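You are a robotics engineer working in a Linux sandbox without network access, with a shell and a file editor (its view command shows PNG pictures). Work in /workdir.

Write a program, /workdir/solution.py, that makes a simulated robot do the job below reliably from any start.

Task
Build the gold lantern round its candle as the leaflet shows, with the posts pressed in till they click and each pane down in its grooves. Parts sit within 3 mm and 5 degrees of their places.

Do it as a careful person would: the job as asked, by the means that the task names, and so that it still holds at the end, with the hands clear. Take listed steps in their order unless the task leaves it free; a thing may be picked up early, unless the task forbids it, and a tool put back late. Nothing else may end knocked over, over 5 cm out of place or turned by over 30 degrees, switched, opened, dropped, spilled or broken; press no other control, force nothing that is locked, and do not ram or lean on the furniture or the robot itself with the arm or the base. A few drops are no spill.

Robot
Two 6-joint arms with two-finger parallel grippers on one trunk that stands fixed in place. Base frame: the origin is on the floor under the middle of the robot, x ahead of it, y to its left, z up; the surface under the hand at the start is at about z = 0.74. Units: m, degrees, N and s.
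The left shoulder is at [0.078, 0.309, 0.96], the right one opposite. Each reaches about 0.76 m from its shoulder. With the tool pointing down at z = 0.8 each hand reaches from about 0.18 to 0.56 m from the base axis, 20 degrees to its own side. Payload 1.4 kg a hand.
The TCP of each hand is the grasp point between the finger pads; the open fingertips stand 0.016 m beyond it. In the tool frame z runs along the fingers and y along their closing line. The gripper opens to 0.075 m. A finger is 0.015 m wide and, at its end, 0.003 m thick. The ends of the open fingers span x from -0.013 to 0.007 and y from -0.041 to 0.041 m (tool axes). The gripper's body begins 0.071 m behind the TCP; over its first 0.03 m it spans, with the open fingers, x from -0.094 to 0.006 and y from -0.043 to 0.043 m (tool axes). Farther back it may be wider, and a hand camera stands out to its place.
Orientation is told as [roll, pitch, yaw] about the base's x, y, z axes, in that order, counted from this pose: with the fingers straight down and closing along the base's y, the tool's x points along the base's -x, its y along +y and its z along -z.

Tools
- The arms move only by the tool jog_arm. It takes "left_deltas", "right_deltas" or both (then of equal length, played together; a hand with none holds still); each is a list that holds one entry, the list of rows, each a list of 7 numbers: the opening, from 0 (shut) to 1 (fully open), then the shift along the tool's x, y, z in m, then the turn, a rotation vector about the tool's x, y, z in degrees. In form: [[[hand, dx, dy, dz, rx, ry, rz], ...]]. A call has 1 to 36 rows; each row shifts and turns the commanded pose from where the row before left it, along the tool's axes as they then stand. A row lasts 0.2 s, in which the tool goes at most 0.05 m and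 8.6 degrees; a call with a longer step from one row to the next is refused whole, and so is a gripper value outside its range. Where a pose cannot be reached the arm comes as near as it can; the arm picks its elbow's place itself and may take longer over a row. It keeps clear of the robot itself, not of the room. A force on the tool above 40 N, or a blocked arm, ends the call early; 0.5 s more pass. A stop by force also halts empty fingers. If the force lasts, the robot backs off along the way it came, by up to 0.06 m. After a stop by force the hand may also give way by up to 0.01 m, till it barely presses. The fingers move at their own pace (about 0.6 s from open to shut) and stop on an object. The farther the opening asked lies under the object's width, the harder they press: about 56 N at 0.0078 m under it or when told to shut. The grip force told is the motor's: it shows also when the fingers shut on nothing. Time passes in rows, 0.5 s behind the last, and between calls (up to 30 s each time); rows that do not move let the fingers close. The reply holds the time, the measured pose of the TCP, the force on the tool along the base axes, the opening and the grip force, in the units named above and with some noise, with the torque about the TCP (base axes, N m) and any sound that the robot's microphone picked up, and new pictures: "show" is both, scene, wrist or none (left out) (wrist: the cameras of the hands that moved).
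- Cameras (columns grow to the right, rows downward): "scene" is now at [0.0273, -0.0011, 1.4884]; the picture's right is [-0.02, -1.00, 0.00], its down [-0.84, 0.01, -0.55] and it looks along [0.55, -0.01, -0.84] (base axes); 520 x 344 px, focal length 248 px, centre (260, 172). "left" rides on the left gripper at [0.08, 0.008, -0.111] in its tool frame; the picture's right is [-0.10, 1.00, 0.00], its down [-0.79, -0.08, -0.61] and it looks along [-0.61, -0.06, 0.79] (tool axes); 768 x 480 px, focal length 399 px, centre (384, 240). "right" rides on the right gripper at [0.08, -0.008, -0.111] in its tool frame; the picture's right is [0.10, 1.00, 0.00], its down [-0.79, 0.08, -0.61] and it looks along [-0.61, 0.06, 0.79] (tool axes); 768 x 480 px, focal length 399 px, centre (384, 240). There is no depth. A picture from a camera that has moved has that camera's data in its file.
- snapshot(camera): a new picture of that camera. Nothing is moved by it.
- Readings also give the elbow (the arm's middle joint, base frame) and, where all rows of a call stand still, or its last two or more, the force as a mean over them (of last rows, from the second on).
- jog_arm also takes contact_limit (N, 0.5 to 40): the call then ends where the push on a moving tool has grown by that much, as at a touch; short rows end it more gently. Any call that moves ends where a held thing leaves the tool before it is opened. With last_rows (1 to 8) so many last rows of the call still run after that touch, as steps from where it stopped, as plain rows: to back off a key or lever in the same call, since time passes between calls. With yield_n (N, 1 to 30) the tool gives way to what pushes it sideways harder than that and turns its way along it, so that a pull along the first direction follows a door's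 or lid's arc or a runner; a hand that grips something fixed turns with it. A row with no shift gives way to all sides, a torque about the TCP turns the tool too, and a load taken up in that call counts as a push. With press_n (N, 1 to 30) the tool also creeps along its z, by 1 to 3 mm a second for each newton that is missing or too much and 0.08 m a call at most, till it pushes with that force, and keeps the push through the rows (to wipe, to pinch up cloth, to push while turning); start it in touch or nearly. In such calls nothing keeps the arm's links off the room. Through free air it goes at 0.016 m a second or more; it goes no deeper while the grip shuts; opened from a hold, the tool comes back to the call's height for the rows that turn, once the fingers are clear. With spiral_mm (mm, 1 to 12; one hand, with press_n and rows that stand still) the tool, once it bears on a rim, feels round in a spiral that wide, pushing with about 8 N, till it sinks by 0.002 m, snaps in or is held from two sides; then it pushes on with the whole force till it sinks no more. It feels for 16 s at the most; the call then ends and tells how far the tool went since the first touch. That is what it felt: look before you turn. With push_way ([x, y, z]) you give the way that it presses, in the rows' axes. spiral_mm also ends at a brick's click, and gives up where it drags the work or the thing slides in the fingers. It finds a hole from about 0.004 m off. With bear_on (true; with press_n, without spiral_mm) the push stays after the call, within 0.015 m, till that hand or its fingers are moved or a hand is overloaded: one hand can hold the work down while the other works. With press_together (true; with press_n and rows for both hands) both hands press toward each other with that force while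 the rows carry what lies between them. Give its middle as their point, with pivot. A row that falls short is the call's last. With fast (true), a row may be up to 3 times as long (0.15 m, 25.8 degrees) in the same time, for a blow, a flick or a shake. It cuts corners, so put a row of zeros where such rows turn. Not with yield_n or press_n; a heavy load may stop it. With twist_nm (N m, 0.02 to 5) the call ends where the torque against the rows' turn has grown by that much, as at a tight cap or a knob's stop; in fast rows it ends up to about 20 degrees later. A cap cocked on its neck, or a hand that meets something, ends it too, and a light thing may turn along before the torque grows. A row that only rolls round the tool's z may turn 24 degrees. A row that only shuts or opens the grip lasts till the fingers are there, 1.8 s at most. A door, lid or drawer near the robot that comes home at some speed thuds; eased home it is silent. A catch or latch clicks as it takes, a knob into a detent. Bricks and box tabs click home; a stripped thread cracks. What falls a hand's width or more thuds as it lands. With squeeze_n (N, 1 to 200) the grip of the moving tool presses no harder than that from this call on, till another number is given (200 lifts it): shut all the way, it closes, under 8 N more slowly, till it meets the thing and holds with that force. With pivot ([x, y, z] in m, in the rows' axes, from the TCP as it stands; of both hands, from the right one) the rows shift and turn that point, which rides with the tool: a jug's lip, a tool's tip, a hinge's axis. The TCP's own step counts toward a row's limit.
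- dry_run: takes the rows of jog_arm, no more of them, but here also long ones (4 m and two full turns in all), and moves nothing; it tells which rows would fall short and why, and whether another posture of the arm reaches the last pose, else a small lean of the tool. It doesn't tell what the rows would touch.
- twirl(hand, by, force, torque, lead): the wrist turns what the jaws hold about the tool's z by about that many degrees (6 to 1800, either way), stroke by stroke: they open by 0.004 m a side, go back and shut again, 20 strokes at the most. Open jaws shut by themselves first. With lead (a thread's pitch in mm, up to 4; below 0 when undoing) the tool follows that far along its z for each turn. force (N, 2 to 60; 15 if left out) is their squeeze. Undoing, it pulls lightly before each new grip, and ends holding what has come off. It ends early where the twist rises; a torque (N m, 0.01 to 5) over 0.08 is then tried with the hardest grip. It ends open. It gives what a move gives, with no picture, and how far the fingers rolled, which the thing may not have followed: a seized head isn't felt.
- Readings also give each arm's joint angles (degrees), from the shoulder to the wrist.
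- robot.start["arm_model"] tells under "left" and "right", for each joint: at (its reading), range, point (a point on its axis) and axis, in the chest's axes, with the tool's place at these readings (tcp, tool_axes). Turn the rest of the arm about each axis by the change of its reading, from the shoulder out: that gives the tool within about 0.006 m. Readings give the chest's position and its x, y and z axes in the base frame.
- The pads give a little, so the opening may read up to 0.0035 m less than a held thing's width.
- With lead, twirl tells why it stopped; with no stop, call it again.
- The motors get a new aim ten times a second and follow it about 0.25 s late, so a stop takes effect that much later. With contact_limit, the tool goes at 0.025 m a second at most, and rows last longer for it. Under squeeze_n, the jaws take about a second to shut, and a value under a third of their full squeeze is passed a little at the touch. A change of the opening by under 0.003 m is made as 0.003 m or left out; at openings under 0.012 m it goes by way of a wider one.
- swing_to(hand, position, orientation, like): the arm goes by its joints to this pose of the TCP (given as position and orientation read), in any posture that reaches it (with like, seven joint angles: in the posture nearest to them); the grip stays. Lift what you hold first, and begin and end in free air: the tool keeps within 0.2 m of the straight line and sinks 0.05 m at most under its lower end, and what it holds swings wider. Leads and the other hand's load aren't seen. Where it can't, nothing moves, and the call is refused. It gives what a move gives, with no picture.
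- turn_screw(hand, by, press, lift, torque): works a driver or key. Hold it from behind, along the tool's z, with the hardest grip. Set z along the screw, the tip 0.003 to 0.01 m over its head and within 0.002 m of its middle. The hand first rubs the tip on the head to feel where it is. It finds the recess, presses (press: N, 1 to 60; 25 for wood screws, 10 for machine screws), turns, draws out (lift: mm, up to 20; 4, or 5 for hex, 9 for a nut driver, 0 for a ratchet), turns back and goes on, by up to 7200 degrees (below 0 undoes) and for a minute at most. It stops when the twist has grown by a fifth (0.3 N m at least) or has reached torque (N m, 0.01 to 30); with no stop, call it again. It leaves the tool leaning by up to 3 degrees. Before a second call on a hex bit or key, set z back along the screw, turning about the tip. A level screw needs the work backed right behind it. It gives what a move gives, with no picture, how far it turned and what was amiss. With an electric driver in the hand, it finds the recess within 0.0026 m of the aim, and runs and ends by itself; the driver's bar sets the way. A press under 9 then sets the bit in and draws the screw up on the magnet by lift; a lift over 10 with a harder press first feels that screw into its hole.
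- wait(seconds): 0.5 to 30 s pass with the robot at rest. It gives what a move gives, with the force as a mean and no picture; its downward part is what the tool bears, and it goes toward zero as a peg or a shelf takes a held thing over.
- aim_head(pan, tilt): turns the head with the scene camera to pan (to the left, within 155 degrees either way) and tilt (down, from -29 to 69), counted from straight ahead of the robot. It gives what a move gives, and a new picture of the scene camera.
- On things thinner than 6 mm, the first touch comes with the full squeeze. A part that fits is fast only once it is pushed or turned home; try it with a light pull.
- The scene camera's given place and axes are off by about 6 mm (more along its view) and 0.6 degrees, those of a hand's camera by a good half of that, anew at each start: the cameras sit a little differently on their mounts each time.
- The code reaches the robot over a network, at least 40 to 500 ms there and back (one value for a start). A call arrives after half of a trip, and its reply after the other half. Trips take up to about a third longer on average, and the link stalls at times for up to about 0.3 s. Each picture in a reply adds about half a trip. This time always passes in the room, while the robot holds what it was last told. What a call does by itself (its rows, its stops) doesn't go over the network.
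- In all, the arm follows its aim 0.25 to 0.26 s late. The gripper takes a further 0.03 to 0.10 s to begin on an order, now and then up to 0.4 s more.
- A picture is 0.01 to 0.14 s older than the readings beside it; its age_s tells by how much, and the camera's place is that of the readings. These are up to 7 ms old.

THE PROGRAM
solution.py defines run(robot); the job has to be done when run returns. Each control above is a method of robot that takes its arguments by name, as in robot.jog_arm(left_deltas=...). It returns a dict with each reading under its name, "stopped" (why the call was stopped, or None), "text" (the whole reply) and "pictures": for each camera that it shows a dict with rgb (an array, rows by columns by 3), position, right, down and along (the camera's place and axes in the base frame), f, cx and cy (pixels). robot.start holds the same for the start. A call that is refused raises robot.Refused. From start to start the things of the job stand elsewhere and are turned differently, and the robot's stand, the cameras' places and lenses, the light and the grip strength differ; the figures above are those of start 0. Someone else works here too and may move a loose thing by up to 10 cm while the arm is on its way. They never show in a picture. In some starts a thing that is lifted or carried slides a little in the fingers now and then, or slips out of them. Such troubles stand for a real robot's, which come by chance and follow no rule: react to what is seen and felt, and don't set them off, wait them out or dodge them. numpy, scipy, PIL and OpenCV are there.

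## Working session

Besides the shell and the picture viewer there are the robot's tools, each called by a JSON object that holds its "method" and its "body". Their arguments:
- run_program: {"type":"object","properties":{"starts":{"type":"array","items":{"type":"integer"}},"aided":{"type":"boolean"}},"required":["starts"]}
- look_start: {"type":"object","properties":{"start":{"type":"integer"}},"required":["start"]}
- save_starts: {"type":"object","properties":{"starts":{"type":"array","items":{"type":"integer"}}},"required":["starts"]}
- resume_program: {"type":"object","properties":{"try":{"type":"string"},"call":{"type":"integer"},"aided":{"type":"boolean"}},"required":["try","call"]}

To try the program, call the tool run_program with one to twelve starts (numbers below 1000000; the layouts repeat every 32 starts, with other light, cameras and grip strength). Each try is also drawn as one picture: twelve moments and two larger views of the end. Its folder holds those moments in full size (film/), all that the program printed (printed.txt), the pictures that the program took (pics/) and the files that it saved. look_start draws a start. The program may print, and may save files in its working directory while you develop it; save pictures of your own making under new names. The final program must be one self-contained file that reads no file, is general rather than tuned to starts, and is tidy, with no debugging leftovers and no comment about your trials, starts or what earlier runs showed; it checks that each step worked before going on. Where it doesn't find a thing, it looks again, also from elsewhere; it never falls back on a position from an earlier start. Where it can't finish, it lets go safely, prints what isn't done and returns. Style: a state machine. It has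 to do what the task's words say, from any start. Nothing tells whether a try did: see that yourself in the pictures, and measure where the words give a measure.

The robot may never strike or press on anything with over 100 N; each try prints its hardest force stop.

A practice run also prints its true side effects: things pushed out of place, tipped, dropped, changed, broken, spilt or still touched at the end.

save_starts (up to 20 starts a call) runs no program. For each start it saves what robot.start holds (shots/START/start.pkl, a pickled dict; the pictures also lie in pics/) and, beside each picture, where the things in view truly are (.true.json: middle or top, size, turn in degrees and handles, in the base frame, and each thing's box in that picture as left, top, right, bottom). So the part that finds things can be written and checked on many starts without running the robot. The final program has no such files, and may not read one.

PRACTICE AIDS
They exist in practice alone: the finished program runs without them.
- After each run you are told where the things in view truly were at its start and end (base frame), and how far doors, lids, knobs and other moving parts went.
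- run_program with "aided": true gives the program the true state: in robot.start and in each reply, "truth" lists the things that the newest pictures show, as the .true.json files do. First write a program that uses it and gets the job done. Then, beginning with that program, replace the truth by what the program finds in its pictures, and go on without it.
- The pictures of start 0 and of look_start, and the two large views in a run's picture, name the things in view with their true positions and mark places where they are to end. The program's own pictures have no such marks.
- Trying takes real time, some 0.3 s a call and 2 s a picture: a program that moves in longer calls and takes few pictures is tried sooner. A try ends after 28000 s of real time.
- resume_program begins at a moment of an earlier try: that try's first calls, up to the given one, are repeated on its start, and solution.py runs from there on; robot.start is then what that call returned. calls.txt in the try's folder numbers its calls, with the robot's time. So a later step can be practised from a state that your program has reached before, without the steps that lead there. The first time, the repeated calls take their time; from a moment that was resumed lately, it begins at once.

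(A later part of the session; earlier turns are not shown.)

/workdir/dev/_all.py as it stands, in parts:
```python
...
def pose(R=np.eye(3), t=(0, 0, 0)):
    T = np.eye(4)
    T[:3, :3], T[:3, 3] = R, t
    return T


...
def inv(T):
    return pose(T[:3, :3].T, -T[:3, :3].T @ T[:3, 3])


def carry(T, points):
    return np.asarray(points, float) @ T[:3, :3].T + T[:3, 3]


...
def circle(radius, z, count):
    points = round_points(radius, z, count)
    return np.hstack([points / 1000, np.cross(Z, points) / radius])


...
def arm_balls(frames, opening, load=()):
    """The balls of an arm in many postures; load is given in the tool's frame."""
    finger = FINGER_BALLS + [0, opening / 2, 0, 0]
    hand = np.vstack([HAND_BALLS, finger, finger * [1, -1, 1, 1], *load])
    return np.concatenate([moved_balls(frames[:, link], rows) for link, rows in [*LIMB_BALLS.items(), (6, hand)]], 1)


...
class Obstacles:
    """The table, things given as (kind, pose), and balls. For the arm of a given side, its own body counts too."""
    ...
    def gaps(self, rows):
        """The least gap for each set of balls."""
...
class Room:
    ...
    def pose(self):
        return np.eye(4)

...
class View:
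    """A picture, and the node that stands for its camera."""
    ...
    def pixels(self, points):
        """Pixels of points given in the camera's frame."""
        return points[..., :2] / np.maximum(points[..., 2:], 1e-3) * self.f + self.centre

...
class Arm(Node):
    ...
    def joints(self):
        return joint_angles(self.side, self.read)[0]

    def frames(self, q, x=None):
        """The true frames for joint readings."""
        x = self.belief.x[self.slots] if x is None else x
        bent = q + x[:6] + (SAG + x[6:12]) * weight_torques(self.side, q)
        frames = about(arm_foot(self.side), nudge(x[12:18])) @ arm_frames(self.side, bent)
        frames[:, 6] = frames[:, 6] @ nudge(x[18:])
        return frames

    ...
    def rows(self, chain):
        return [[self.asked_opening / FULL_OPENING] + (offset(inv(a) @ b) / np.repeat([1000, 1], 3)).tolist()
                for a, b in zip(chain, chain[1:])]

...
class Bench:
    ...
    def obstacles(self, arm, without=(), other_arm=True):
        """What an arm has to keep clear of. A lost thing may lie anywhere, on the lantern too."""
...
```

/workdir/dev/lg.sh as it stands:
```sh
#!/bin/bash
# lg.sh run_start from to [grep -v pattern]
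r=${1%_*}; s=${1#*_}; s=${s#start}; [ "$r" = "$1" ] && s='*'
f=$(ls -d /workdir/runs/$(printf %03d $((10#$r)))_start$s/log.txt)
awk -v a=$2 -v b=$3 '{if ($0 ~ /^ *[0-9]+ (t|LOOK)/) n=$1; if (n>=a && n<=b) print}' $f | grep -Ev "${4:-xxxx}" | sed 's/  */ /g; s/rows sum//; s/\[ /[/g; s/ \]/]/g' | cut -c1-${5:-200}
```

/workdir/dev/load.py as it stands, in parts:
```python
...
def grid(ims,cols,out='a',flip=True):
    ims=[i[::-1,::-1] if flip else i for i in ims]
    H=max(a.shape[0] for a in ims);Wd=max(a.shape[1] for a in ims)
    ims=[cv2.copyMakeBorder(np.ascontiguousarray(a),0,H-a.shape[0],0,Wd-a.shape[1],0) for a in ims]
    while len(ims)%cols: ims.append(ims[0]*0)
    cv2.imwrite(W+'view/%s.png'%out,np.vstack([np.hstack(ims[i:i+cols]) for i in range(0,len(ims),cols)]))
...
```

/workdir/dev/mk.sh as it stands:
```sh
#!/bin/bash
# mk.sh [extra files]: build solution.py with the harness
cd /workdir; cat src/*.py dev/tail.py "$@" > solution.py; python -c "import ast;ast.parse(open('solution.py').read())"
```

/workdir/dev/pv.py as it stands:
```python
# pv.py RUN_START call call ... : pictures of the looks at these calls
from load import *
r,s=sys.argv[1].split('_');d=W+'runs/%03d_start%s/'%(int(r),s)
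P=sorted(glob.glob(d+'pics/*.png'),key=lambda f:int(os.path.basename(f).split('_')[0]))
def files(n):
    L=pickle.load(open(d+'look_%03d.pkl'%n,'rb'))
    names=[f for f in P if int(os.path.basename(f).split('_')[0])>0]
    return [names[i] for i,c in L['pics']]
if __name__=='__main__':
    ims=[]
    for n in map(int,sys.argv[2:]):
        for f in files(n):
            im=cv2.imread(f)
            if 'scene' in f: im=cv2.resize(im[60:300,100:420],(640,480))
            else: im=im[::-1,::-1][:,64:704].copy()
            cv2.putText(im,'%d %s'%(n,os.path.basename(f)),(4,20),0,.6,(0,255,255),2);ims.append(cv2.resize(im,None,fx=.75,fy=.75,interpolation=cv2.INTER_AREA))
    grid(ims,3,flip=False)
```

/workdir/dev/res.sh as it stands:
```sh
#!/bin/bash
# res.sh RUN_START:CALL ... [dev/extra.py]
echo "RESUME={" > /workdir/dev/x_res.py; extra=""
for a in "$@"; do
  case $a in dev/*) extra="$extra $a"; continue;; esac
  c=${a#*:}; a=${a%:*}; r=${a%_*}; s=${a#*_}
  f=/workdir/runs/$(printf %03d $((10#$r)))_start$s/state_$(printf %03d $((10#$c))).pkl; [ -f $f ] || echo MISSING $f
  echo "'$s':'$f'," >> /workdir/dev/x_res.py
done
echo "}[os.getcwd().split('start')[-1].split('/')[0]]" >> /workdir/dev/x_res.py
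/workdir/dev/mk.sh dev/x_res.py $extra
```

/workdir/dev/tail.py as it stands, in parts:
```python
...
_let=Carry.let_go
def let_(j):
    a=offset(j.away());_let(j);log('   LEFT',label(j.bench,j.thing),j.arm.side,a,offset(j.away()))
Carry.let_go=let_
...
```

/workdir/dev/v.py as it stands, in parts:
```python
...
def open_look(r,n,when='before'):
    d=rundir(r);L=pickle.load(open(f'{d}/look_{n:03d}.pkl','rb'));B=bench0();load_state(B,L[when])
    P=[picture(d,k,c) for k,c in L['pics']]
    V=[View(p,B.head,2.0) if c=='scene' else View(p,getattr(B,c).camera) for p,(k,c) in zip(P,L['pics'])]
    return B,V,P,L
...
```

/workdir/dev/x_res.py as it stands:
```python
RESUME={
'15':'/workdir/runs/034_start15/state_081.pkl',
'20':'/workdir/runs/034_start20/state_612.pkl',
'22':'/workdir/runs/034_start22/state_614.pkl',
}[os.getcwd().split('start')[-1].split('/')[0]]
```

{"method": "resume_program", "body": {"try": "034_start20", "call": 612}}

```text
start 20: the program crashed; ended at 1037 s after 37 calls; force stops 0; side effects: lantern roof is still touched; picture: runs/038_start20/film.png
truly, at the start (base frame, m): lantern base middle [0.399, -0.06, 0.754], turned -70.0 degrees; lantern candle middle [0.364, -0.25, 0.78], turned 3.0 degrees; lantern roof middle [0.314, 0.154, 0.776], turned -155.0 degrees; trellis pane middle [0.328, -0.428, 0.804], turned -80.0 degrees; trellis pane middle [0.377, -0.419, 0.804], turned -80.0 degrees; trellis pane middle [0.426, -0.41, 0.804], turned -80.0 degrees; trellis pane middle [0.475, -0.401, 0.804], turned -80.0 degrees; lantern post middle [0.536, 0.19, 0.813], turned -84.0 degrees; lantern post middle [0.542, 0.131, 0.813], turned -84.0 degrees; lantern post middle [0.549, 0.071, 0.813], turned -84.0 degrees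; lantern post middle [0.555, 0.011, 0.813], turned -84.0 degrees; post block middle [0.545, 0.101, 0.75], turned -84.0 degrees; slotted block middle [0.401, -0.415, 0.753], turned -80.0 degrees; large crystal ball middle [0.46, -0.675, 0.757], turned -90.0 degrees; cross arm middle [0.325, -0.825, 0.761], turned -90.0 degrees; small crystal ball middle [0.46, -0.76, 0.755], turned -90.0 degrees
truly, at the end (base frame, m): lantern base middle [0.325, -0.064, 0.754], turned -102.0 degrees; lantern candle middle [0.324, -0.063, 0.8], turned 5.0 degrees; lantern roof middle [0.376, 0.394, 0.811], turned -17.0 degrees; trellis pane middle [0.335, -0.016, 0.818], turned -12.0 degrees; trellis pane middle [0.372, -0.073, 0.818], turned -102.0 degrees; trellis pane middle [0.278, -0.053, 0.818], turned 77.0 degrees; trellis pane middle [0.314, -0.11, 0.818], turned -12.0 degrees; lantern post middle [0.362, -0.121, 0.814], turned 168.0 degrees; lantern post middle [0.268, -0.101, 0.814], turned 78.0 degrees; lantern post middle [0.382, -0.027, 0.814], turned -103.0 degrees; lantern post middle [0.288, -0.007, 0.814], turned -102.0 degrees; slotted block middle [0.403, -0.421, 0.753], turned -78.0 degrees; post block middle [0.545, 0.101, 0.75], turned -84.0 degrees; large crystal ball middle [0.46, -0.675, 0.757], turned -90.0 degrees
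37 set_roof Traceback (most recent call last):
  File "<frozen runpy>", line 203, in _run_module_as_main
  File "<frozen runpy>", line 88, in _run_code
  File "solution.py", line 2612, in run
    d,pl,name=pickle.load(open(RESUME,'rb'));load_state(b.bench,d);b.__dict__.update(unplain(b,pl));b.run(getattr(b,name))
                                                                                                    ~~~~~^^^^^^^^^^^^^^^^^
  File "solution.py", line 2220, in run
    state = state()
  File "solution.py", line 2603, in g
    try: return f(b)
                ~^^^
  File "solution.py", line 2307, in set_roof
    job = self.fetch([self.bench.roof], self.bench.base, [ROOF_PLACE])
  File "solution.py", line 2409, in fetch
    self.rearrange(thing, [onto.pose() @ place for place in places])
    ~~~~~~~~~~~~~~^^^^^^^^^^^^^^^^^^^^^^^^^^^^^^^^^^^^^^^^^^^^^^^^^^
  File "solution.py", line 2435, in rearrange
    job.let_go(rest if thing is bench.roof else None)
    ~~~~~~~~~~^^^^^^^^^^^^^^^^^^^^^^^^^^^^^^^^^^^^^^^
TypeError: let_() takes 1 positional argument but 2 were given
```

{"method": "resume_program", "body": {"try": "034_start22", "call": 614}}

```text
start 22: the program crashed; ended at 775 s after 39 calls; force stops 0; side effects: lantern roof is still touched; picture: runs/039_start22/film.png
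truly, at the start (base frame, m): lantern base middle [0.465, 0.027, 0.754], turned 105.0 degrees; lantern candle middle [0.297, 0.013, 0.78], turned 81.0 degrees; lantern roof middle [0.337, 0.433, 0.776], turned -152.0 degrees; trellis pane middle [0.311, -0.2, 0.804], turned -92.0 degrees; trellis pane middle [0.361, -0.201, 0.804], turned -92.0 degrees; trellis pane middle [0.411, -0.203, 0.804], turned -92.0 degrees; trellis pane middle [0.461, -0.204, 0.804], turned -92.0 degrees; lantern post middle [0.571, 0.315, 0.813], turned -85.0 degrees; lantern post middle [0.577, 0.255, 0.813], turned -85.0 degrees; lantern post middle [0.582, 0.195, 0.813], turned -85.0 degrees; large crystal ball middle [0.46, -0.575, 0.757], turned -90.0 degrees; slotted block middle [0.386, -0.202, 0.753], turned -92.0 degrees; post block middle [0.574, 0.285, 0.75], turned -85.0 degrees; small crystal ball middle [0.46, -0.66, 0.755], turned -90.0 degrees; cross arm middle [0.325, -0.725, 0.761], turned -90.0 degrees; crystal drop middle [0.54, -0.655, 0.776], turned -90.0 degrees
truly, at the end (base frame, m): lantern base middle [0.335, -0.014, 0.754], turned 3.0 degrees; lantern candle middle [0.335, -0.014, 0.8], turned 40.0 degrees; lantern roof middle [0.374, 0.178, 0.812], turned 7.0 degrees; trellis pane middle [0.337, -0.061, 0.818], turned -177.0 degrees; trellis pane middle [0.287, -0.016, 0.818], turned -87.0 degrees; trellis pane middle [0.333, 0.035, 0.818], turned -177.0 degrees; trellis pane middle [0.383, -0.012, 0.818], turned 93.0 degrees; lantern post middle [0.38, 0.036, 0.814], turned -88.0 degrees; lantern post middle [0.289, -0.064, 0.814], turned -177.0 degrees; lantern post middle [0.385, -0.06, 0.814], turned -87.0 degrees; lantern post middle [0.284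, 0.032, 0.814], turned -177.0 degrees; post block middle [0.573, 0.285, 0.75], turned -85.0 degrees; slotted block middle [0.386, -0.202, 0.753], turned -92.0 degrees; large crystal ball middle [0.46, -0.575, 0.757], turned -90.0 degrees; small crystal ball middle [0.46, -0.66, 0.755], turned -90.0 degrees; cross arm middle [0.325, -0.725, 0.761], turned -90.0 degrees
39 set_roof Traceback (most recent call last):
  File "<frozen runpy>", line 203, in _run_module_as_main
  File "<frozen runpy>", line 88, in _run_code
  File "solution.py", line 2612, in run
    d,pl,name=pickle.load(open(RESUME,'rb'));load_state(b.bench,d);b.__dict__.update(unplain(b,pl));b.run(getattr(b,name))
                                                                                                    ~~~~~^^^^^^^^^^^^^^^^^
  File "solution.py", line 2220, in run
    state = state()
  File "solution.py", line 2603, in g
    try: return f(b)
                ~^^^
  File "solution.py", line 2307, in set_roof
    job = self.fetch([self.bench.roof], self.bench.base, [ROOF_PLACE])
  File "solution.py", line 2409, in fetch
    self.rearrange(thing, [onto.pose() @ place for place in places])
    ~~~~~~~~~~~~~~^^^^^^^^^^^^^^^^^^^^^^^^^^^^^^^^^^^^^^^^^^^^^^^^^^
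  File "solution.py", line 2435, in rearrange
    job.let_go(rest if thing is bench.roof else None)
    ~~~~~~~~~~^^^^^^^^^^^^^^^^^^^^^^^^^^^^^^^^^^^^^^^
TypeError: let_() takes 1 positional argument but 2 were given
```

```bash
cd /workdir/dev; sed -i 's/^def let_(j):/def let_(j,*k):/; s/_let(j);log/_let(j,*k);log/' tail.py; ./res.sh 34_20:612 34_22:614; ./lg.sh 37_15 0 125 "miss|settle| t[0-9]" 170 | head -50
```

```text
 0 t STATE find
 12 LOOK s l r base:498/0.83 roof:160/0.99 postB:301/0.99 paneB:132/0.94 candle:109/1.00 post1:202/0.87 post2:200/0.89 post3:203/0.86 pane0:198/0.77 pane1:207/0.77 pane2:
 TRY post0 0.25 220/0.79 [415.68 -60.52 749.12] [0.19 0.98 -0.]
 TRY post0 0.25 221/0.94 [415.73 -60.3 749.12] [-0.19 -0.98 0.]
 TRY post0 0.25 220/0.79 [415.67 -60.52 749.12] [0.19 0.98 -0.]
 TRY post0 0.25 221/0.94 [415.71 -60.31 749.13] [-0.19 -0.98 0.]
 TRY post0 0.25 220/0.78 [415.64 -60.59 749.12] [0.19 0.98 -0.]
 TRY post0 0.25 221/0.94 [415.68 -60.38 749.13] [-0.19 -0.98 0.]
 TRY post0 0.25 220/0.79 [415.7 -60.51 749.12] [0.19 0.98 -0.]
 TRY post0 0.25 221/0.94 [415.75 -60.29 749.13] [-0.19 -0.98 0.]
 12 t FOUND [415.73 -60.3 749.12] [-0.19 -0.98 0.]
 12 t STATE set_post
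 17 LOOK r base:99/0.97 roof:61/1.00 postB:2/1.00 candle:36/1.00 post0:93/0.73 0.1s
 SHIFT post0 [-0.33 0.16 -1.29 0.04 3.79 0.55]
 30 LOOK r base:99/0.96 roof:48/0.98 postB:28/1.00 candle:9/1.00 post0:80/0.78 0.1s
 33 LOOK r base:207/0.91 roof:30/0.97 postB:80/1.00 candle:61/0.98 post0:110/0.91 post1:30/0.90 post2:10/0.80 post3:6/1.00 0.1s
 36 LOOK r base:147/0.92 roof:27/0.89 postB:65/1.00 candle:38/0.76 post0:116/0.92 post1:12/0.83 post2:2/1.00 0.1s
 42 LOOK r base:196/0.93 roof:61/0.90 postB:40/0.97 candle:49/0.94 post0:89/0.83 post1:21/0.81 post2:7/0.86 post3:3/1.00 0.1s
 SHIFT post0 in hand [-0.07 3.73 0.33 2.3 0.04 -0.02]
 45 LOOK r base:143/0.89 roof:73/0.99 postB:75/1.00 candle:59/0.97 post0:83/0.82 post1:43/1.00 0.1s
 50 LOOK r l base:323/0.93 roof:73/0.99 postB:140/1.00 paneB:99/0.99 candle:120/0.99 post0:186/0.85 post1:75/0.97 pane0:94/0.95 pane1:159/0.90 pane2:40/0.82 0.3s
 53 LOOK r l base:323/0.92 roof:63/0.98 postB:133/1.00 paneB:95/0.99 candle:120/0.98 post0:205/0.73 post1:65/0.97 pane0:98/0.96 pane1:165/0.91 pane2:32/0.88 0.2s
 69 LOOK r l base:329/0.88 roof:50/1.00 postB:126/0.99 paneB:98/0.95 candle:125/0.95 post0:236/0.85 post1:54/0.96 pane0:92/0.97 pane1:138/0.92 pane2:1/1.00 0.2s
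 LEFT post0 right [0.14 0.47 3.74 0.05 0.3 0.02] [-0.04 -0.02 1.19 -0.15 0.11 0.12]
 69 t STATE set_post
 74 LOOK r base:210/0.95 roof:72/0.97 postB:56/1.00 candle:59/0.97 post0:111/0.69 post1:14/1.00 0.1s
 77 LOOK r base:220/0.93 roof:53/0.94 postB:46/1.00 candle:51/0.98 post0:115/0.74 0.1s
 83 LOOK r base:208/0.93 roof:28/0.93 postB:90/1.00 candle:62/0.95 post0:101/0.78 post1:71/0.96 post2:36/1.00 post3:6/1.00 0.3s
 86 LOOK r base:205/0.94 roof:30/0.97 postB:90/1.00 candle:60/0.95 post0:101/0.79 post1:70/0.99 post2:45/0.98 post3:5/1.00 0.1s
 89 t DRY right hand would fall short: row 4, 12, 16 (row 4: the arm would meet the other arm; short by 0.007 m and 0.0 degrees; no clear posture reaches the last pose fr
 90 t DRY left hand would fall short: row 1, 2, 3, 4, 5, 6 (row 1: the arm would meet the other arm; short by 0.004 m and 0.0 degrees; another posture of the arm reaches 
 91 t DRY left hand would fall short: row 2, 3 (row 2: the arm would meet the other arm; short by 0.005 m and 0.0 degrees; another posture of the arm reaches the last pos
 97 LOOK r l base:460/0.90 roof:58/1.00 postB:90/1.00 paneB:84/0.98 candle:119/0.98 post0:201/0.87 post1:88/0.89 post2:43/0.98 post3:1/1.00 pane2:50/0.74 pane3:125/0.66 0
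 100 LOOK r l base:458/0.91 roof:57/0.96 postB:90/1.00 paneB:84/0.96 candle:121/0.98 post0:202/0.85 post1:78/0.91 post2:39/0.97 post3:3/1.00 pane2:50/0.74 pane3:126/0.66 
 125 LOOK r l base:453/0.89 roof:98/0.91 postB:54/1.00 paneB:84/0.98 candle:117/0.95 post0:239/0.82 post1:22/0.64 pane2:51/0.80 pane3:126/0.71 0.2s
 LEFT post0 right [0.04 -0.77 0.57 -0.1 0.19 -0.12] [0.22 0.04 0.42 -0.08 0.03 0.01]
```

{"method": "resume_program", "body": {"try": "034_start20", "call": 612}}

```text
start 20: the program ran to its end; ended at 1115 s after 90 calls; force stops 0; side effects: none; picture: runs/040_start20/film.png
truly, at the start (base frame, m): lantern base middle [0.399, -0.06, 0.754], turned -70.0 degrees; lantern candle middle [0.364, -0.25, 0.78], turned 3.0 degrees; lantern roof middle [0.314, 0.154, 0.776], turned -155.0 degrees; trellis pane middle [0.328, -0.428, 0.804], turned -80.0 degrees; trellis pane middle [0.377, -0.419, 0.804], turned -80.0 degrees; trellis pane middle [0.426, -0.41, 0.804], turned -80.0 degrees; trellis pane middle [0.475, -0.401, 0.804], turned -80.0 degrees; lantern post middle [0.536, 0.19, 0.813], turned -84.0 degrees; lantern post middle [0.542, 0.131, 0.813], turned -84.0 degrees; lantern post middle [0.549, 0.071, 0.813], turned -84.0 degrees; lantern post middle [0.555, 0.011, 0.813], turned -84.0 degrees; post block middle [0.545, 0.101, 0.75], turned -84.0 degrees; slotted block middle [0.401, -0.415, 0.753], turned -80.0 degrees; large crystal ball middle [0.46, -0.675, 0.757], turned -90.0 degrees; cross arm middle [0.325, -0.825, 0.761], turned -90.0 degrees; small crystal ball middle [0.46, -0.76, 0.755], turned -90.0 degrees
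truly, at the end (base frame, m): lantern base middle [0.325, -0.064, 0.754], turned -102.0 degrees; lantern roof middle [0.325, -0.064, 0.908], turned 168.0 degrees; trellis pane middle [0.278, -0.053, 0.818], turned 77.0 degrees; lantern post middle [0.362, -0.121, 0.814], turned 168.0 degrees; lantern post middle [0.268, -0.101, 0.814], turned 78.0 degrees; lantern post middle [0.288, -0.007, 0.814], turned -102.0 degrees; slotted block middle [0.403, -0.421, 0.753], turned -78.0 degrees; large crystal ball middle [0.46, -0.675, 0.757], turned -90.0 degrees
The lantern is built.
calls 90 pics 33 real s 114 cpu 19
```

{"method": "resume_program", "body": {"try": "034_start22", "call": 614}}

```text
start 22: the program ran to its end; ended at 1089 s after 300 calls; force stops 0; side effects: none; picture: runs/041_start22/film.png
truly, at the start (base frame, m): lantern base middle [0.465, 0.027, 0.754], turned 105.0 degrees; lantern candle middle [0.297, 0.013, 0.78], turned 81.0 degrees; lantern roof middle [0.337, 0.433, 0.776], turned -152.0 degrees; trellis pane middle [0.311, -0.2, 0.804], turned -92.0 degrees; trellis pane middle [0.361, -0.201, 0.804], turned -92.0 degrees; trellis pane middle [0.411, -0.203, 0.804], turned -92.0 degrees; trellis pane middle [0.461, -0.204, 0.804], turned -92.0 degrees; lantern post middle [0.571, 0.315, 0.813], turned -85.0 degrees; lantern post middle [0.577, 0.255, 0.813], turned -85.0 degrees; lantern post middle [0.582, 0.195, 0.813], turned -85.0 degrees; large crystal ball middle [0.46, -0.575, 0.757], turned -90.0 degrees; slotted block middle [0.386, -0.202, 0.753], turned -92.0 degrees; post block middle [0.574, 0.285, 0.75], turned -85.0 degrees; small crystal ball middle [0.46, -0.66, 0.755], turned -90.0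 degrees; cross arm middle [0.325, -0.725, 0.761], turned -90.0 degrees; crystal drop middle [0.54, -0.655, 0.776], turned -90.0 degrees
truly, at the end (base frame, m): lantern base middle [0.338, -0.013, 0.754], turned 0.0 degrees; lantern roof middle [0.338, -0.013, 0.908], turned 1.0 degrees; trellis pane middle [0.29, -0.014, 0.818], turned -89.0 degrees; lantern post middle [0.386, 0.035, 0.814], turned -90.0 degrees; lantern post middle [0.29, -0.062, 0.814], turned -180.0 degrees; lantern post middle [0.29, 0.034, 0.814], turned -179.0 degrees; slotted block middle [0.386, -0.202, 0.753], turned -92.0 degrees; large crystal ball middle [0.46, -0.575, 0.757], turned -90.0 degrees; crystal drop middle [0.54, -0.605, 0.776], turned -90.0 degrees; small crystal ball middle [0.46, -0.66, 0.755], turned -90.0 degrees; post block middle [0.573, 0.285, 0.75], turned -85.0 degrees; cross arm middle [0.325, -0.725, 0.761], turned -90.0 degrees; crystal drop middle [0.54, -0.655, 0.776], turned -90.0 degrees
29 set_roof Trouble: the left arm did not get there: stopped in row 7 (left hand): the held thing left the tool; the commanded pose is now the measured one
The roof has slipped out of the fingers.
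85 find Trouble: the roof is not found
180 set_roof Trouble: the roof does not go down into its place
The lantern is built.
calls 300 pics 107 real s 369 cpu 87
```

```bash
cd /workdir/dev; ./lg.sh 41_22 12 260 "miss|settle| t[0-9].*op 0.075" 150 | sed 's/base:.*roof/roof/; s/ postB.*//' | head -150
```

```text
 12 LOOK s l r base:66/0.92
 TRY roof 0.25 244/0.92 [407.03 238.97 786.3] [-0.7 -0.23 -0.67]
 TRY roof 0.25 245/0.93 [407.09 238.55 786.3] [-0.7 -0.23 -0.67]
 TRY roof 0.25 244/0.93 [407.15 238.25 786.31] [-0.7 -0.23 -0.67]
 TRY roof 0.25 244/0.93 [406.7 238.67 786.32] [-0.7 -0.23 -0.67]
 12 t FOUND [407.09 238.55 786.3] [-0.7 -0.23 -0.67]
 12 t STATE set_roof
 16 t752.4 l 8  [-75.2 -28.2 38.4] at [370.5 225.7 868.4] F [-0.1, 0.0, 1.0] op 0.0399 
 17 LOOK l roof:84/0.90
 18 t753.6 l 2  [0.1 1.1 14.2] at [375.7 226.8 855.7] F [0.4, -0.7, 0.6] op 0.0399 
 19 t755.0 l 4  [-1.5 2.7 28.] at [386.1 228.9 829.] F [0.1, -0.5, -0.1] op 0.0399 
 20 LOOK l roof:84/0.89
 21 t756.0 l 1  [0.7 1.8 5.6] at [386.6 231.3 822.8] F [-0.2, -0.5, -0.1] op 0.0399 
 22 t756.8 l 1  [-0.5 1.5 -0.9] at [388.8 230.7 824.4] F [-0.3, 0.2, -0.6] op 0.0399 
 23 t758.2 l 2  [0. 0. 0.] at [390.9 231.7 825.3] F [0.2, 0.5, 0.3] op 0.0109 
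 24 t759.6 l 4  [1. 10.5 -19.9] at [387.8 232.8 839.1] F [0.6, -0.5, -2.4] op 0.0109 
 25 t760.6 l 1  [-1.1 2.1 -2.7] at [388.5 232.2 842.1] F [0.2, 0.2, -2.3] op 0.0109 
 26 t761.4 l 1  [-0.8 1.4 -1.3] at [389.4 231.9 843.9] F [-0.7, 0.5, -2.2] op 0.0109 
 27 LOOK l roof:74/0.68
 29 t764.1 l 25  [-2.6 17.6 -52.9] at [383.8 236.6 943.8] F [-0.9, 0.0, -0.2] op 0.0 stopped in row 7 (left hand): the held thing left the tool; the c
 29 t TROUBLE Trouble('the left arm did not get there: stopped in row 7 (left hand): the held thing left the tool; the commanded pose is now the measu
 29 t STATE recover
 30 t765.4 l 2  [0. 0. 0.] at [383.7 236.6 943.9] F [-0.1, 0.0, -0.3] op 0.0199 
 31 t STATE find
 33 t769.9 l 15  [151. 91.2 -94.] at [286.4 389.2 1021.9] F [-1.1, 0.3, -1.0] op 0.0199 
 45 LOOK s l r base:121/0.79
 TRY roof 0.12 252/0.30 [366.59 158.7 785.56] [-0.53 0.5 -0.68]
 TRY roof 0.02 263/0.37 [367.86 158.63 785.15] [-0.5 0.51 -0.69]
 TRY roof 0.05 258/0.29 [367.51 158.02 785.46] [-0.53 0.5 -0.69]
 TRY roof 0.13 255/0.39 [368.4 160.12 785.53] [-0.5 0.51 -0.7]
 45 t NOTFOUND [397.27 243.24 901.81] [-0.72 -0.38 -0.58]
 53 LOOK s l r base:154/0.74
 TRY roof 0.24 273/0.35 [374.82 154.33 788.16] [-0.46 0.51 -0.72]
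 TRY roof 0.24 298/0.32 [372.28 154.09 790.29] [-0.4 0.58 -0.7]
 TRY roof 0.13 287/0.28 [368.05 159.76 785.38] [-0.53 0.5 -0.68]
 TRY roof 0.03 288/0.29 [367.14 156.51 785.01] [-0.58 0.46 -0.67]
 53 t NOTFOUND [397.27 243.24 901.81] [-0.72 -0.38 -0.58]
 61 LOOK s l r base:133/0.80
 TRY roof 0.25 225/0.40 [361.63 160.39 798.64] [-0.24 0.63 -0.74]
 TRY roof 0.25 233/0.43 [363.22 159.84 797.98] [-0.21 0.64 -0.74]
 TRY roof 0.25 225/0.46 [363.79 156.42 798.44] [-0.19 0.57 -0.8]
 TRY roof 0.25 262/0.24 [376.18 159.67 785.29] [-0.52 0.5 -0.69]
 61 t NOTFOUND [397.27 243.24 901.81] [-0.72 -0.38 -0.58]
 69 LOOK s l r base:159/0.82
 TRY roof 0.25 285/0.46 [369.76 158.73 792.97] [-0.17 0.61 -0.78]
 TRY roof 0.25 276/0.36 [367.39 157.86 795.03] [-0.43 0.56 -0.71]
 TRY roof 0.22 276/0.28 [372.87 151. 787.75] [-0.45 0.58 -0.67]
 TRY roof 0.25 280/0.44 [370.32 156.15 790.31] [-0.17 0.6 -0.78]
 69 t NOTFOUND [397.27 243.24 901.81] [-0.72 -0.38 -0.58]
 77 LOOK s l r base:156/0.88
 TRY roof 0.25 264/0.37 [360.22 157.94 798.61] [-0.26 0.56 -0.78]
 TRY roof 0.25 235/0.43 [368.8 155.53 794.24] [-0.09 0.64 -0.76]
 TRY roof 0.25 225/0.26 [368.34 162.43 791.35] [-0.5 0.56 -0.66]
 TRY roof 0.21 239/0.26 [370.98 156.19 785.27] [-0.58 0.44 -0.68]
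 77 t NOTFOUND [397.27 243.24 901.81] [-0.72 -0.38 -0.58]
 85 LOOK s l r base:160/0.75
 TRY roof 0.25 226/0.29 [373.35 160.64 785.51] [-0.59 0.44 -0.68]
 TRY roof 0.25 230/0.29 [371.67 160.52 785.43] [-0.59 0.45 -0.68]
 TRY roof 0.24 220/0.30 [371.06 159.19 785.3] [-0.62 0.4 -0.67]
 TRY roof 0.25 243/0.32 [371.04 160.41 785.48] [-0.55 0.47 -0.69]
 85 t NOTFOUND [397.27 243.24 901.81] [-0.72 -0.38 -0.58]
 85 t TROUBLE Trouble('the roof is not found')
 85 t STATE recover
 87 t STATE find
 103 LOOK s l r base:150/0.83
 TRY roof 0.25 209/0.29 [364.65 169.7 785.7] [-0.52 0.51 -0.69]
 TRY roof 0.25 212/0.29 [369.46 152.86 785.62] [-0.54 0.5 -0.68]
 TRY roof 0.25 211/0.29 [369.22 153.17 785.58] [-0.53 0.5 -0.68]
 TRY roof 0.25 197/0.29 [374.18 159.4 785.58] [-0.45 0.58 -0.68]
 103 t NOTFOUND [397.27 243.24 901.81] [-0.72 -0.38 -0.58]
 111 LOOK s l r base:122/0.87
 TRY roof 0.25 243/0.78 [367.62 159.21 791.41] [-0.02 0.63 -0.78]
 TRY roof 0.25 241/0.78 [367.46 159.29 791.45] [-0.02 0.63 -0.78]
 TRY roof 0.25 267/0.69 [367.91 159.13 790.97] [-0.02 0.61 -0.79]
 TRY roof 0.17 224/0.32 [364.45 170.17 786.14] [-0.52 0.52 -0.68]
 111 t FOUND [367.62 159.21 791.41] [-0.02 0.63 -0.78]
 111 t STATE set_roof
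 115 t918.5 l 17  [11.7 -19.5 45.4] at [318.3 202.3 851.8] F [0.2, 0.8, 0.6] op 0.0399 
 SHIFT roof [-2.63 -0.1 -0.54 -1.77 2.26 0.63]
 116 LOOK l roof:115/0.95
 118 t920.4 l 4  [-0.7 4. -2.6] at [316.4 207.2 851.6] F [1.0, 0.2, -0.4] op 0.0399 
 119 LOOK l roof:129/0.98
 120 t921.6 l 2  [-1.8 0.6 14.9] at [324.5 201.5 840.3] F [0.4, 0.6, 0.8] op 0.0399 
 121 t923.0 l 4  [-1.9 0.6 29.5] at [337.8 189.3 816.7] F [-1.6, 0.6, 1.8] op 0.0399 
 122 LOOK l roof:116/0.94
 123 t924.2 l 2  [0.9 0.5 7.8] at [338.5 185.7 808.5] F [-0.1, 0.7, -0.2] op 0.0399 
 124 t925.0 l 1  [-0.9 -0.5 -0.5] at [339.6 186.1 809.1] F [-0.3, -0.5, 0.8] op 0.0399 
 125 t926.4 l 2  [0. 0. 0.] at [339.7 184.3 810.6] F [-1.4, -0.1, 0.6] op 0.0107 
 126 t928.0 l 5  [-6.6 -22.2 -17.3] at [338. 183.8 828.5] F [-1.2, -0.4, -1.4] op 0.0107 
 127 t928.8 l 1  [-1.3 -0.9 -0.8] at [338.2 183.9 829.5] F [0.5, 0.1, -1.9] op 0.0107 
 128 LOOK l roof:86/0.83
 130 t935.8 l 28  [-77.3 12.8 -39.8] at [384.5 264. 870.1] F [-0.1, -0.5, -1.2] op 0.0105 
 SHIFT roof in hand [1.19 0.54 -1.31 -1.55 2.29 1.44]
 131 LOOK l roof:78/0.79
 132 t937.6 l 5  [-5.8 -24.7 10.] at [382.8 263.5 841.6] F [0.0, -0.4, -0.5] op 0.0105 
 133 LOOK l roof:79/0.80
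 134 t938.6 l 1  [-1.8 -4.2 2.] at [383.5 263. 839.5] F [-2.3, 1.0, -1.0] op 0.0105 ['the left forearm leant on something, up to 6 N'] 
 135 t939.4 l 1  [-0.5 -1.5 0.8] at [383.5 262.6 839.5] F [-0.7, 0.1, -0.5] op 0.0105 ['the left forearm leant on something, up to 8 N'] 
 136 t940.3 l 1  [-0.4 -1.5 1.] at [383.7 262.6 838.4] F [-1.2, 2.1, 0.8] op 0.0105 ['the left forearm leant on something, up to 8 N'] 
 137 t941.3 l 1  [-0.2 -1. 0.7] at [384.1 263.2 837.8] F [-0.7, 2.1, 0.2] op 0.0105 ['the left forearm leant on something, up to 10 N'] 
 138 t942.1 l 1  [-0.1 -1. 0.3] at [384.8 262.8 836.7] F [-0.7, 0.9, -0.4] op 0.0105 ['the left forearm leant on something, up to 10 N'] 
 139 t942.9 l 1  [0.4 -0.7 0.1] at [384.5 263. 837.1] F [-1.0, 2.1, 1.0] op 0.0105 ['the left forearm leant on something, up to 13 N'] 
 140 t943.9 l 1  [0.2 -0.8 0.2] at [384.1 262.7 839.4] F [-0.6, 2.1, 0.3] op 0.0105 ['the left forearm leant on something, up to 14 N'] 
 141 t944.6 l 1  [-0.1 -1.7 0.8] at [385.3 262.5 838.2] F [-0.8, 2.0, 1.9] op 0.0105 ['the left forearm leant on something, up to 14 N'] 
 142 t945.8 l 2  [-0.7 -6.8 2.7] at [389.4 261.5 835.7] F [-0.8, 1.1, 1.2] op 0.0105 ['the left forearm leant on something, up to 17 N'] 
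 143 LOOK l roof:79/0.86
 144 t947.0 l 2  [-2.8 16.9 -5.4] at [388.8 261.9 836.6] F [0.1, 0.0, -1.2] op 0.0105 ['the left forearm leant on something, up to 13 N'] 
 145 t948.0 l 2  [5.5 2.4 -3.2] at [384. 264.6 840.1] F [0.1, -0.2, -1.8] op 0.0105 
 146 LOOK l roof:80/0.95
 147 t949.0 l 1  [-1.8 -4. 1.2] at [384.3 263.3 839.3] F [-1.0, 0.8, 0.2] op 0.0105 ['the left forearm leant on something, up to 6 N'] 
 148 t949.8 l 1  [-0.5 -1.7 0.7] at [384.1 262.5 838.1] F [-0.4, 0.8, -1.1] op 0.0105 
 149 t950.6 l 1  [-0.2 -1. 0.7] at [385.6 261.6 836.8] F [-0.1, 1.3, -1.2] op 0.0105 
 150 t951.4 l 1  [0.8 -0.8 0.5] at [385.5 261.6 836.8] F [-0.1, 0.8, -0.9] op 0.0105 
 151 t952.2 l 1  [0.8 -0.7 0.5] at [385.7 261.8 836.9] F [0.1, -0.3, -0.9] op 0.0105 ['the left forearm leant on something, up to 5 N'] 
 152 t953.0 l 1  [0.8 -0.8 0.4] at [386.1 261.6 836.1] F [-0.2, 0.3, -0.8] op 0.0105 ['the left forearm leant on something, up to 4 N'] 
 153 t953.8 l 1  [1.1 -0.6 0.3] at [386.3 261.4 836.8] F [0.7, 0.9, -0.6] op 0.0105 ['the left forearm leant on something, up to 6 N'] 
 154 t954.6 l 1  [1.2 -0.9 0.4] at [386.7 261.5 836.] F [0.4, 0.2, -0.1] op 0.0105 ['the left forearm leant on something, up to 5 N'] 
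 155 t955.4 l 1  [0.3 -6.1 2.5] at [387.4 261.3 835.7] F [-0.7, 0.4, 1.3] op 0.0105 ['the left forearm leant on something, up to 8 N'] 
 156 LOOK l roof:82/0.94
 157 t956.6 l 2  [-6.8 13.7 -5.1] at [387.9 261.1 835.7] F [0.9, -0.1, -2.9] op 0.0105 ['the left forearm leant on something, up to 8 N'] 
 158 t957.6 l 2  [4.4 3.1 -1.8] at [384.7 263.4 839.5] F [0.6, -0.4, -2.5] op 0.0105 
 159 LOOK l roof:80/0.96
 160 t958.7 l 1  [-0.6 -4.1 0.7] at [384.7 262.6 838.9] F [0.2, 0.3, -1.2] op 0.0105 
 161 t959.6 l 1  [0.1 -1.8 0.5] at [384.6 262.5 838.6] F [1.0, 0.2, -0.8] op 0.0105 
 162 t960.5 l 1  [0.2 -1.6 0.5] at [384.8 262.4 838.4] F [0.4, -0.4, -0.8] op 0.0105 ['the left forearm leant on something, up to 4 N'] 
 163 t961.3 l 1  [0.3 -1.6 0.4] at [385. 262.5 837.] F [0.0, 1.0, -0.5] op 0.0105 ['the left forearm leant on something, up to 4 N'] 
 164 t962.1 l 1  [0.5 -1.1 0.1] at [384.9 262.5 837.4] F [-0.2, 1.1, 0.7] op 0.0105 ['the left forearm leant on something, up to 7 N'] 
 165 t963.0 l 1  [0.4 -1.2 0.2] at [384.5 262.5 837.4] F [-1.2, 2.2, 0.7] op 0.0105 ['the left forearm leant on something, up to 8 N'] 
 166 t963.8 l 1  [0.3 -1.1 0.3] at [385.1 262.3 837.] F [0.5, 0.2, -0.2] op 0.0105 ['the left forearm leant on something, up to 8 N'] 
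 167 t964.6 l 1  [0.7 -1.1 0.2] at [385.1 262.3 836.9] F [0.2, 1.2, 0.5] op 0.0105 ['the left forearm leant on something, up to 10 N'] 
 168 t965.6 l 2  [-0.5 -6.5 2.5] at [386.6 261.6 836.2] F [-1.8, 2.5, 1.7] op 0.0105 ['the left forearm leant on something, up to 13 N'] 
 169 LOOK l roof:81/0.96
 170 t966.8 l 2  [-4.9 17.5 -4.4] at [386.4 261.8 837.] F [0.0, 0.5, -0.9] op 0.0105 ['the left forearm leant on something, up to 13 N'] 
 171 t967.9 l 2  [3.3 2.6 -0.9] at [384.7 262.6 839.2] F [1.4, -1.4, -2.8] op 0.0105 
 172 LOOK l roof:81/0.98
 173 t969.0 l 1  [-0.9 -3.7 2.3] at [385.7 263.9 837.9] F [-0.1, -0.5, -1.2] op 0.0105 
 174 t969.7 l 1  [-0.1 -1.5 0.2] at [385.9 262.7 837.4] F [0.6, -1.0, -1.9] op 0.0105 
 175 t970.5 l 1  [0.5 -1.2 0.6] at [386.3 263.1 836.3] F [-0.4, 0.8, -0.9] op 0.0105 
 176 t971.3 l 1  [0.7 -0.9 0.1] at [386. 262.8 835.9] F [-0.2, -0.1, -0.2] op 0.0105 
 177 t972.1 l 1  [0.7 -0.7 0.2] at [385.5 263.7 835.9] F [-1.4, 2.0, -0.6] op 0.0105 
 178 t972.9 l 1  [-1. -6. 2.3] at [386.6 262. 835.5] F [-0.5, 1.1, 0.9] op 0.0105 ['the left forearm leant on something, up to 6 N'] 
 179 LOOK l roof:82/0.96
 180 t974.0 l 1  [-3. 10.7 -3.8] at [386.9 261.8 835.6] F [0.1, -0.2, -2.3] op 0.0105 ['the left forearm leant on something, up to 6 N'] 
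 180 t TROUBLE Trouble('the roof does not go down into its place')
 180 t STATE recover
 181 t975.1 l 3  [3.2 18.9 -7.8] at [386. 263.1 854.3] F [-0.4, 0.2, -2.9] op 0.0105 
 182 t STATE survey
 184 LOOK s base:48/0.81
 186 t984.3 l 29  [72.1 3. 27.1] at [340. 184.6 832.7] F [-0.4, -0.9, -2.0] op 0.0105 
 188 LOOK s roof:46/1.00
```

```bash
cd /workdir/dev; cat > t.py <<'E'
from v import *
B,V,P,L=open_look('41_22',143,'after')
a=B.left;F=a.frames(a.joints());rows=arm_balls(F,a.opening)[0];O=B.obstacles(a)
print(a.joints(),a.pose())
for r in rows[:32]:
    g=[(round(1000*float(Obstacles([t],table=False).gaps(r[None]))),t[0]) for t in O.things]
    print(r*1000,min(g))
E
python t.py; python pv.py 41_22 27 111 184 && echo ok
```

```text
[ 34.51  36.92 118.99  22.92 155.27 -11.39] [[-0.78  0.31  0.55  0.37]
 [ 0.63  0.27  0.73  0.26]
 [ 0.07  0.91 -0.4   0.84]
 [ 0.    0.    0.    1.  ]]
[  79.42  268.74 1019.08   42.  ] (82, 'platform')
[ 111.05  246.2  1071.2    42.  ] (134, 'platform')
[ 142.68  223.66 1123.33   42.  ] (182, 'platform')
[ 173.81  201.46 1174.65   55.  ] (170, 'platform')
[ 233.84  159.59 1158.24   38.  ] (205, 'platform')
[ 250.82  148.06 1112.65   38.  ] (198, 'platform')
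[ 267.81  136.54 1067.06   38.  ] (165, 'platform')
[ 284.79  125.01 1021.47   38.  ] (124, 'post')
[301.78 113.49 975.87  38.  ] (82, 'post')
[307.27 110.15 911.19  42.  ] (35, 'post')
[370.93 138.3  839.71  19.  ] (71, 'post')
[380.11 146.48 867.08  19.  ] (79, 'post')
[389.29 154.66 894.44  19.  ] (88, 'post')
[353.1  152.73 841.38  19.  ] (86, 'post')
[362.28 160.91 868.74  19.  ] (93, 'post')
[371.46 169.09 896.11  19.  ] (102, 'post')
[335.27 167.17 843.05  19.  ] (102, 'post')
[344.45 175.35 870.41  19.  ] (109, 'post')
[353.63 183.53 897.77  19.  ] (118, 'post')
[316.66 182.23 844.79  19.  ] (121, 'post')
[325.84 190.41 872.15  19.  ] (127, 'post')
[335.02 198.59 899.51  19.  ] (134, 'post')
[334.19 143.65 883.33  36.  ] (63, 'post')
[312.08 114.48 899.47  36.  ] (42, 'pane')
[233.85 222.51 893.41  30.  ] (44, 'platform')
[260.77 193.66 893.01  20.  ] (81, 'platform')
[289.67 177.33 888.2   20.  ] (110, 'platform')
[372.13 274.06 838.9    1.6 ] (178, 'post block')
[378.8  268.66 838.28   1.6 ] (172, 'post block')
[367.94 267.28 843.21   2.4 ] (184, 'post block')
[373.76 262.57 842.67   2.4 ] (179, 'post block')
[379.96 257.55 842.09   2.4 ] (173, 'post block')
ok
```

View /workdir/view/a.png

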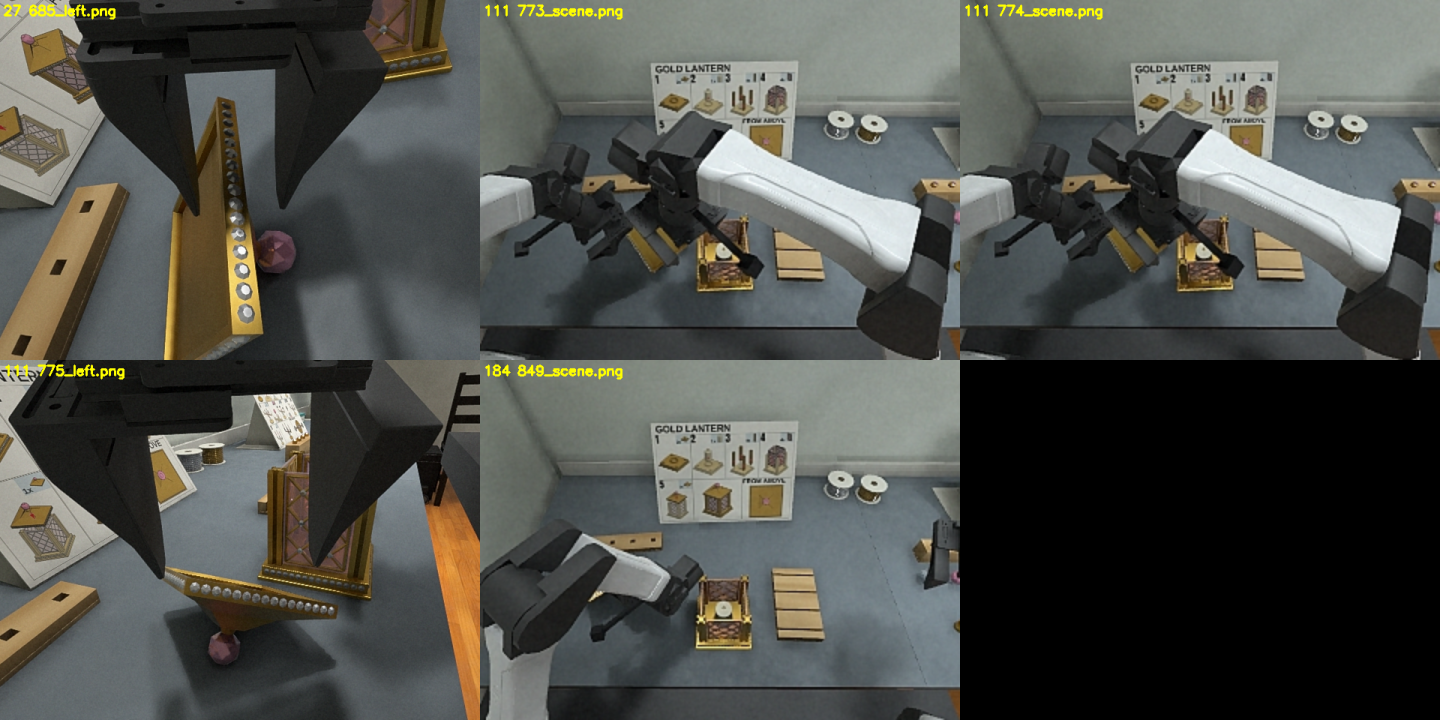

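```bash
cd /workdir/dev; grep -l "leant" ../runs/0*/log.txt | tr '\n' ' '; cat > t.py <<'E'
from v import *
ims=[]
def draw(B,p,zoom=4):
    v=View(p,B.head,2.0);im=cv2.resize(p['rgb'][...,::-1].copy(),None,fx=zoom,fy=zoom,interpolation=cv2.INTER_CUBIC)
    im=np.clip((im/255.)**.55*255,0,255).astype(np.uint8);out=[]
    back=inv(v.camera.pose())
    for a in B.arms:
        F=a.frames(a.joints());rows=arm_balls(F,a.opening)[0][:27];im2=im.copy()
        for r in rows:
            c=carry(back,r[:3]);px=(v.pixels(c)+.5)*zoom
            cv2.circle(im2,tuple(px.astype(int)),int(r[3]/c[2]*v.f*zoom),(0,255,0),1)
        for x in (-80,-40,0,40,80):
            px=(v.pixels(carry(back@F[0,3],(x/1000,0,-.074)))+.5)*zoom;cv2.putText(im2,str(x),tuple(px.astype(int)),0,.45,(0,0,255),1);cv2.circle(im2,tuple(px.astype(int)),2,(0,0,255),-1)
        c=((v.pixels(carry(back,F[0,4,:3,3]))+.5)*zoom).astype(int)
        im2=cv2.copyMakeBorder(im2,250,250,250,250,0);out.append(im2[c[1]:c[1]+500,c[0]:c[0]+500])
    return out
for r,n in (('35_61',609),('35_61',619),('35_61',591)):
    B,V,P,L=open_look(r,n,'after');ims+=draw(B,P[0])
grid(ims,3,flip=False)
E
python t.py && echo ok
```

```text
../runs/019_start3/log.txt ../runs/034_start18/log.txt ../runs/041_start22/log.txt ok
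```

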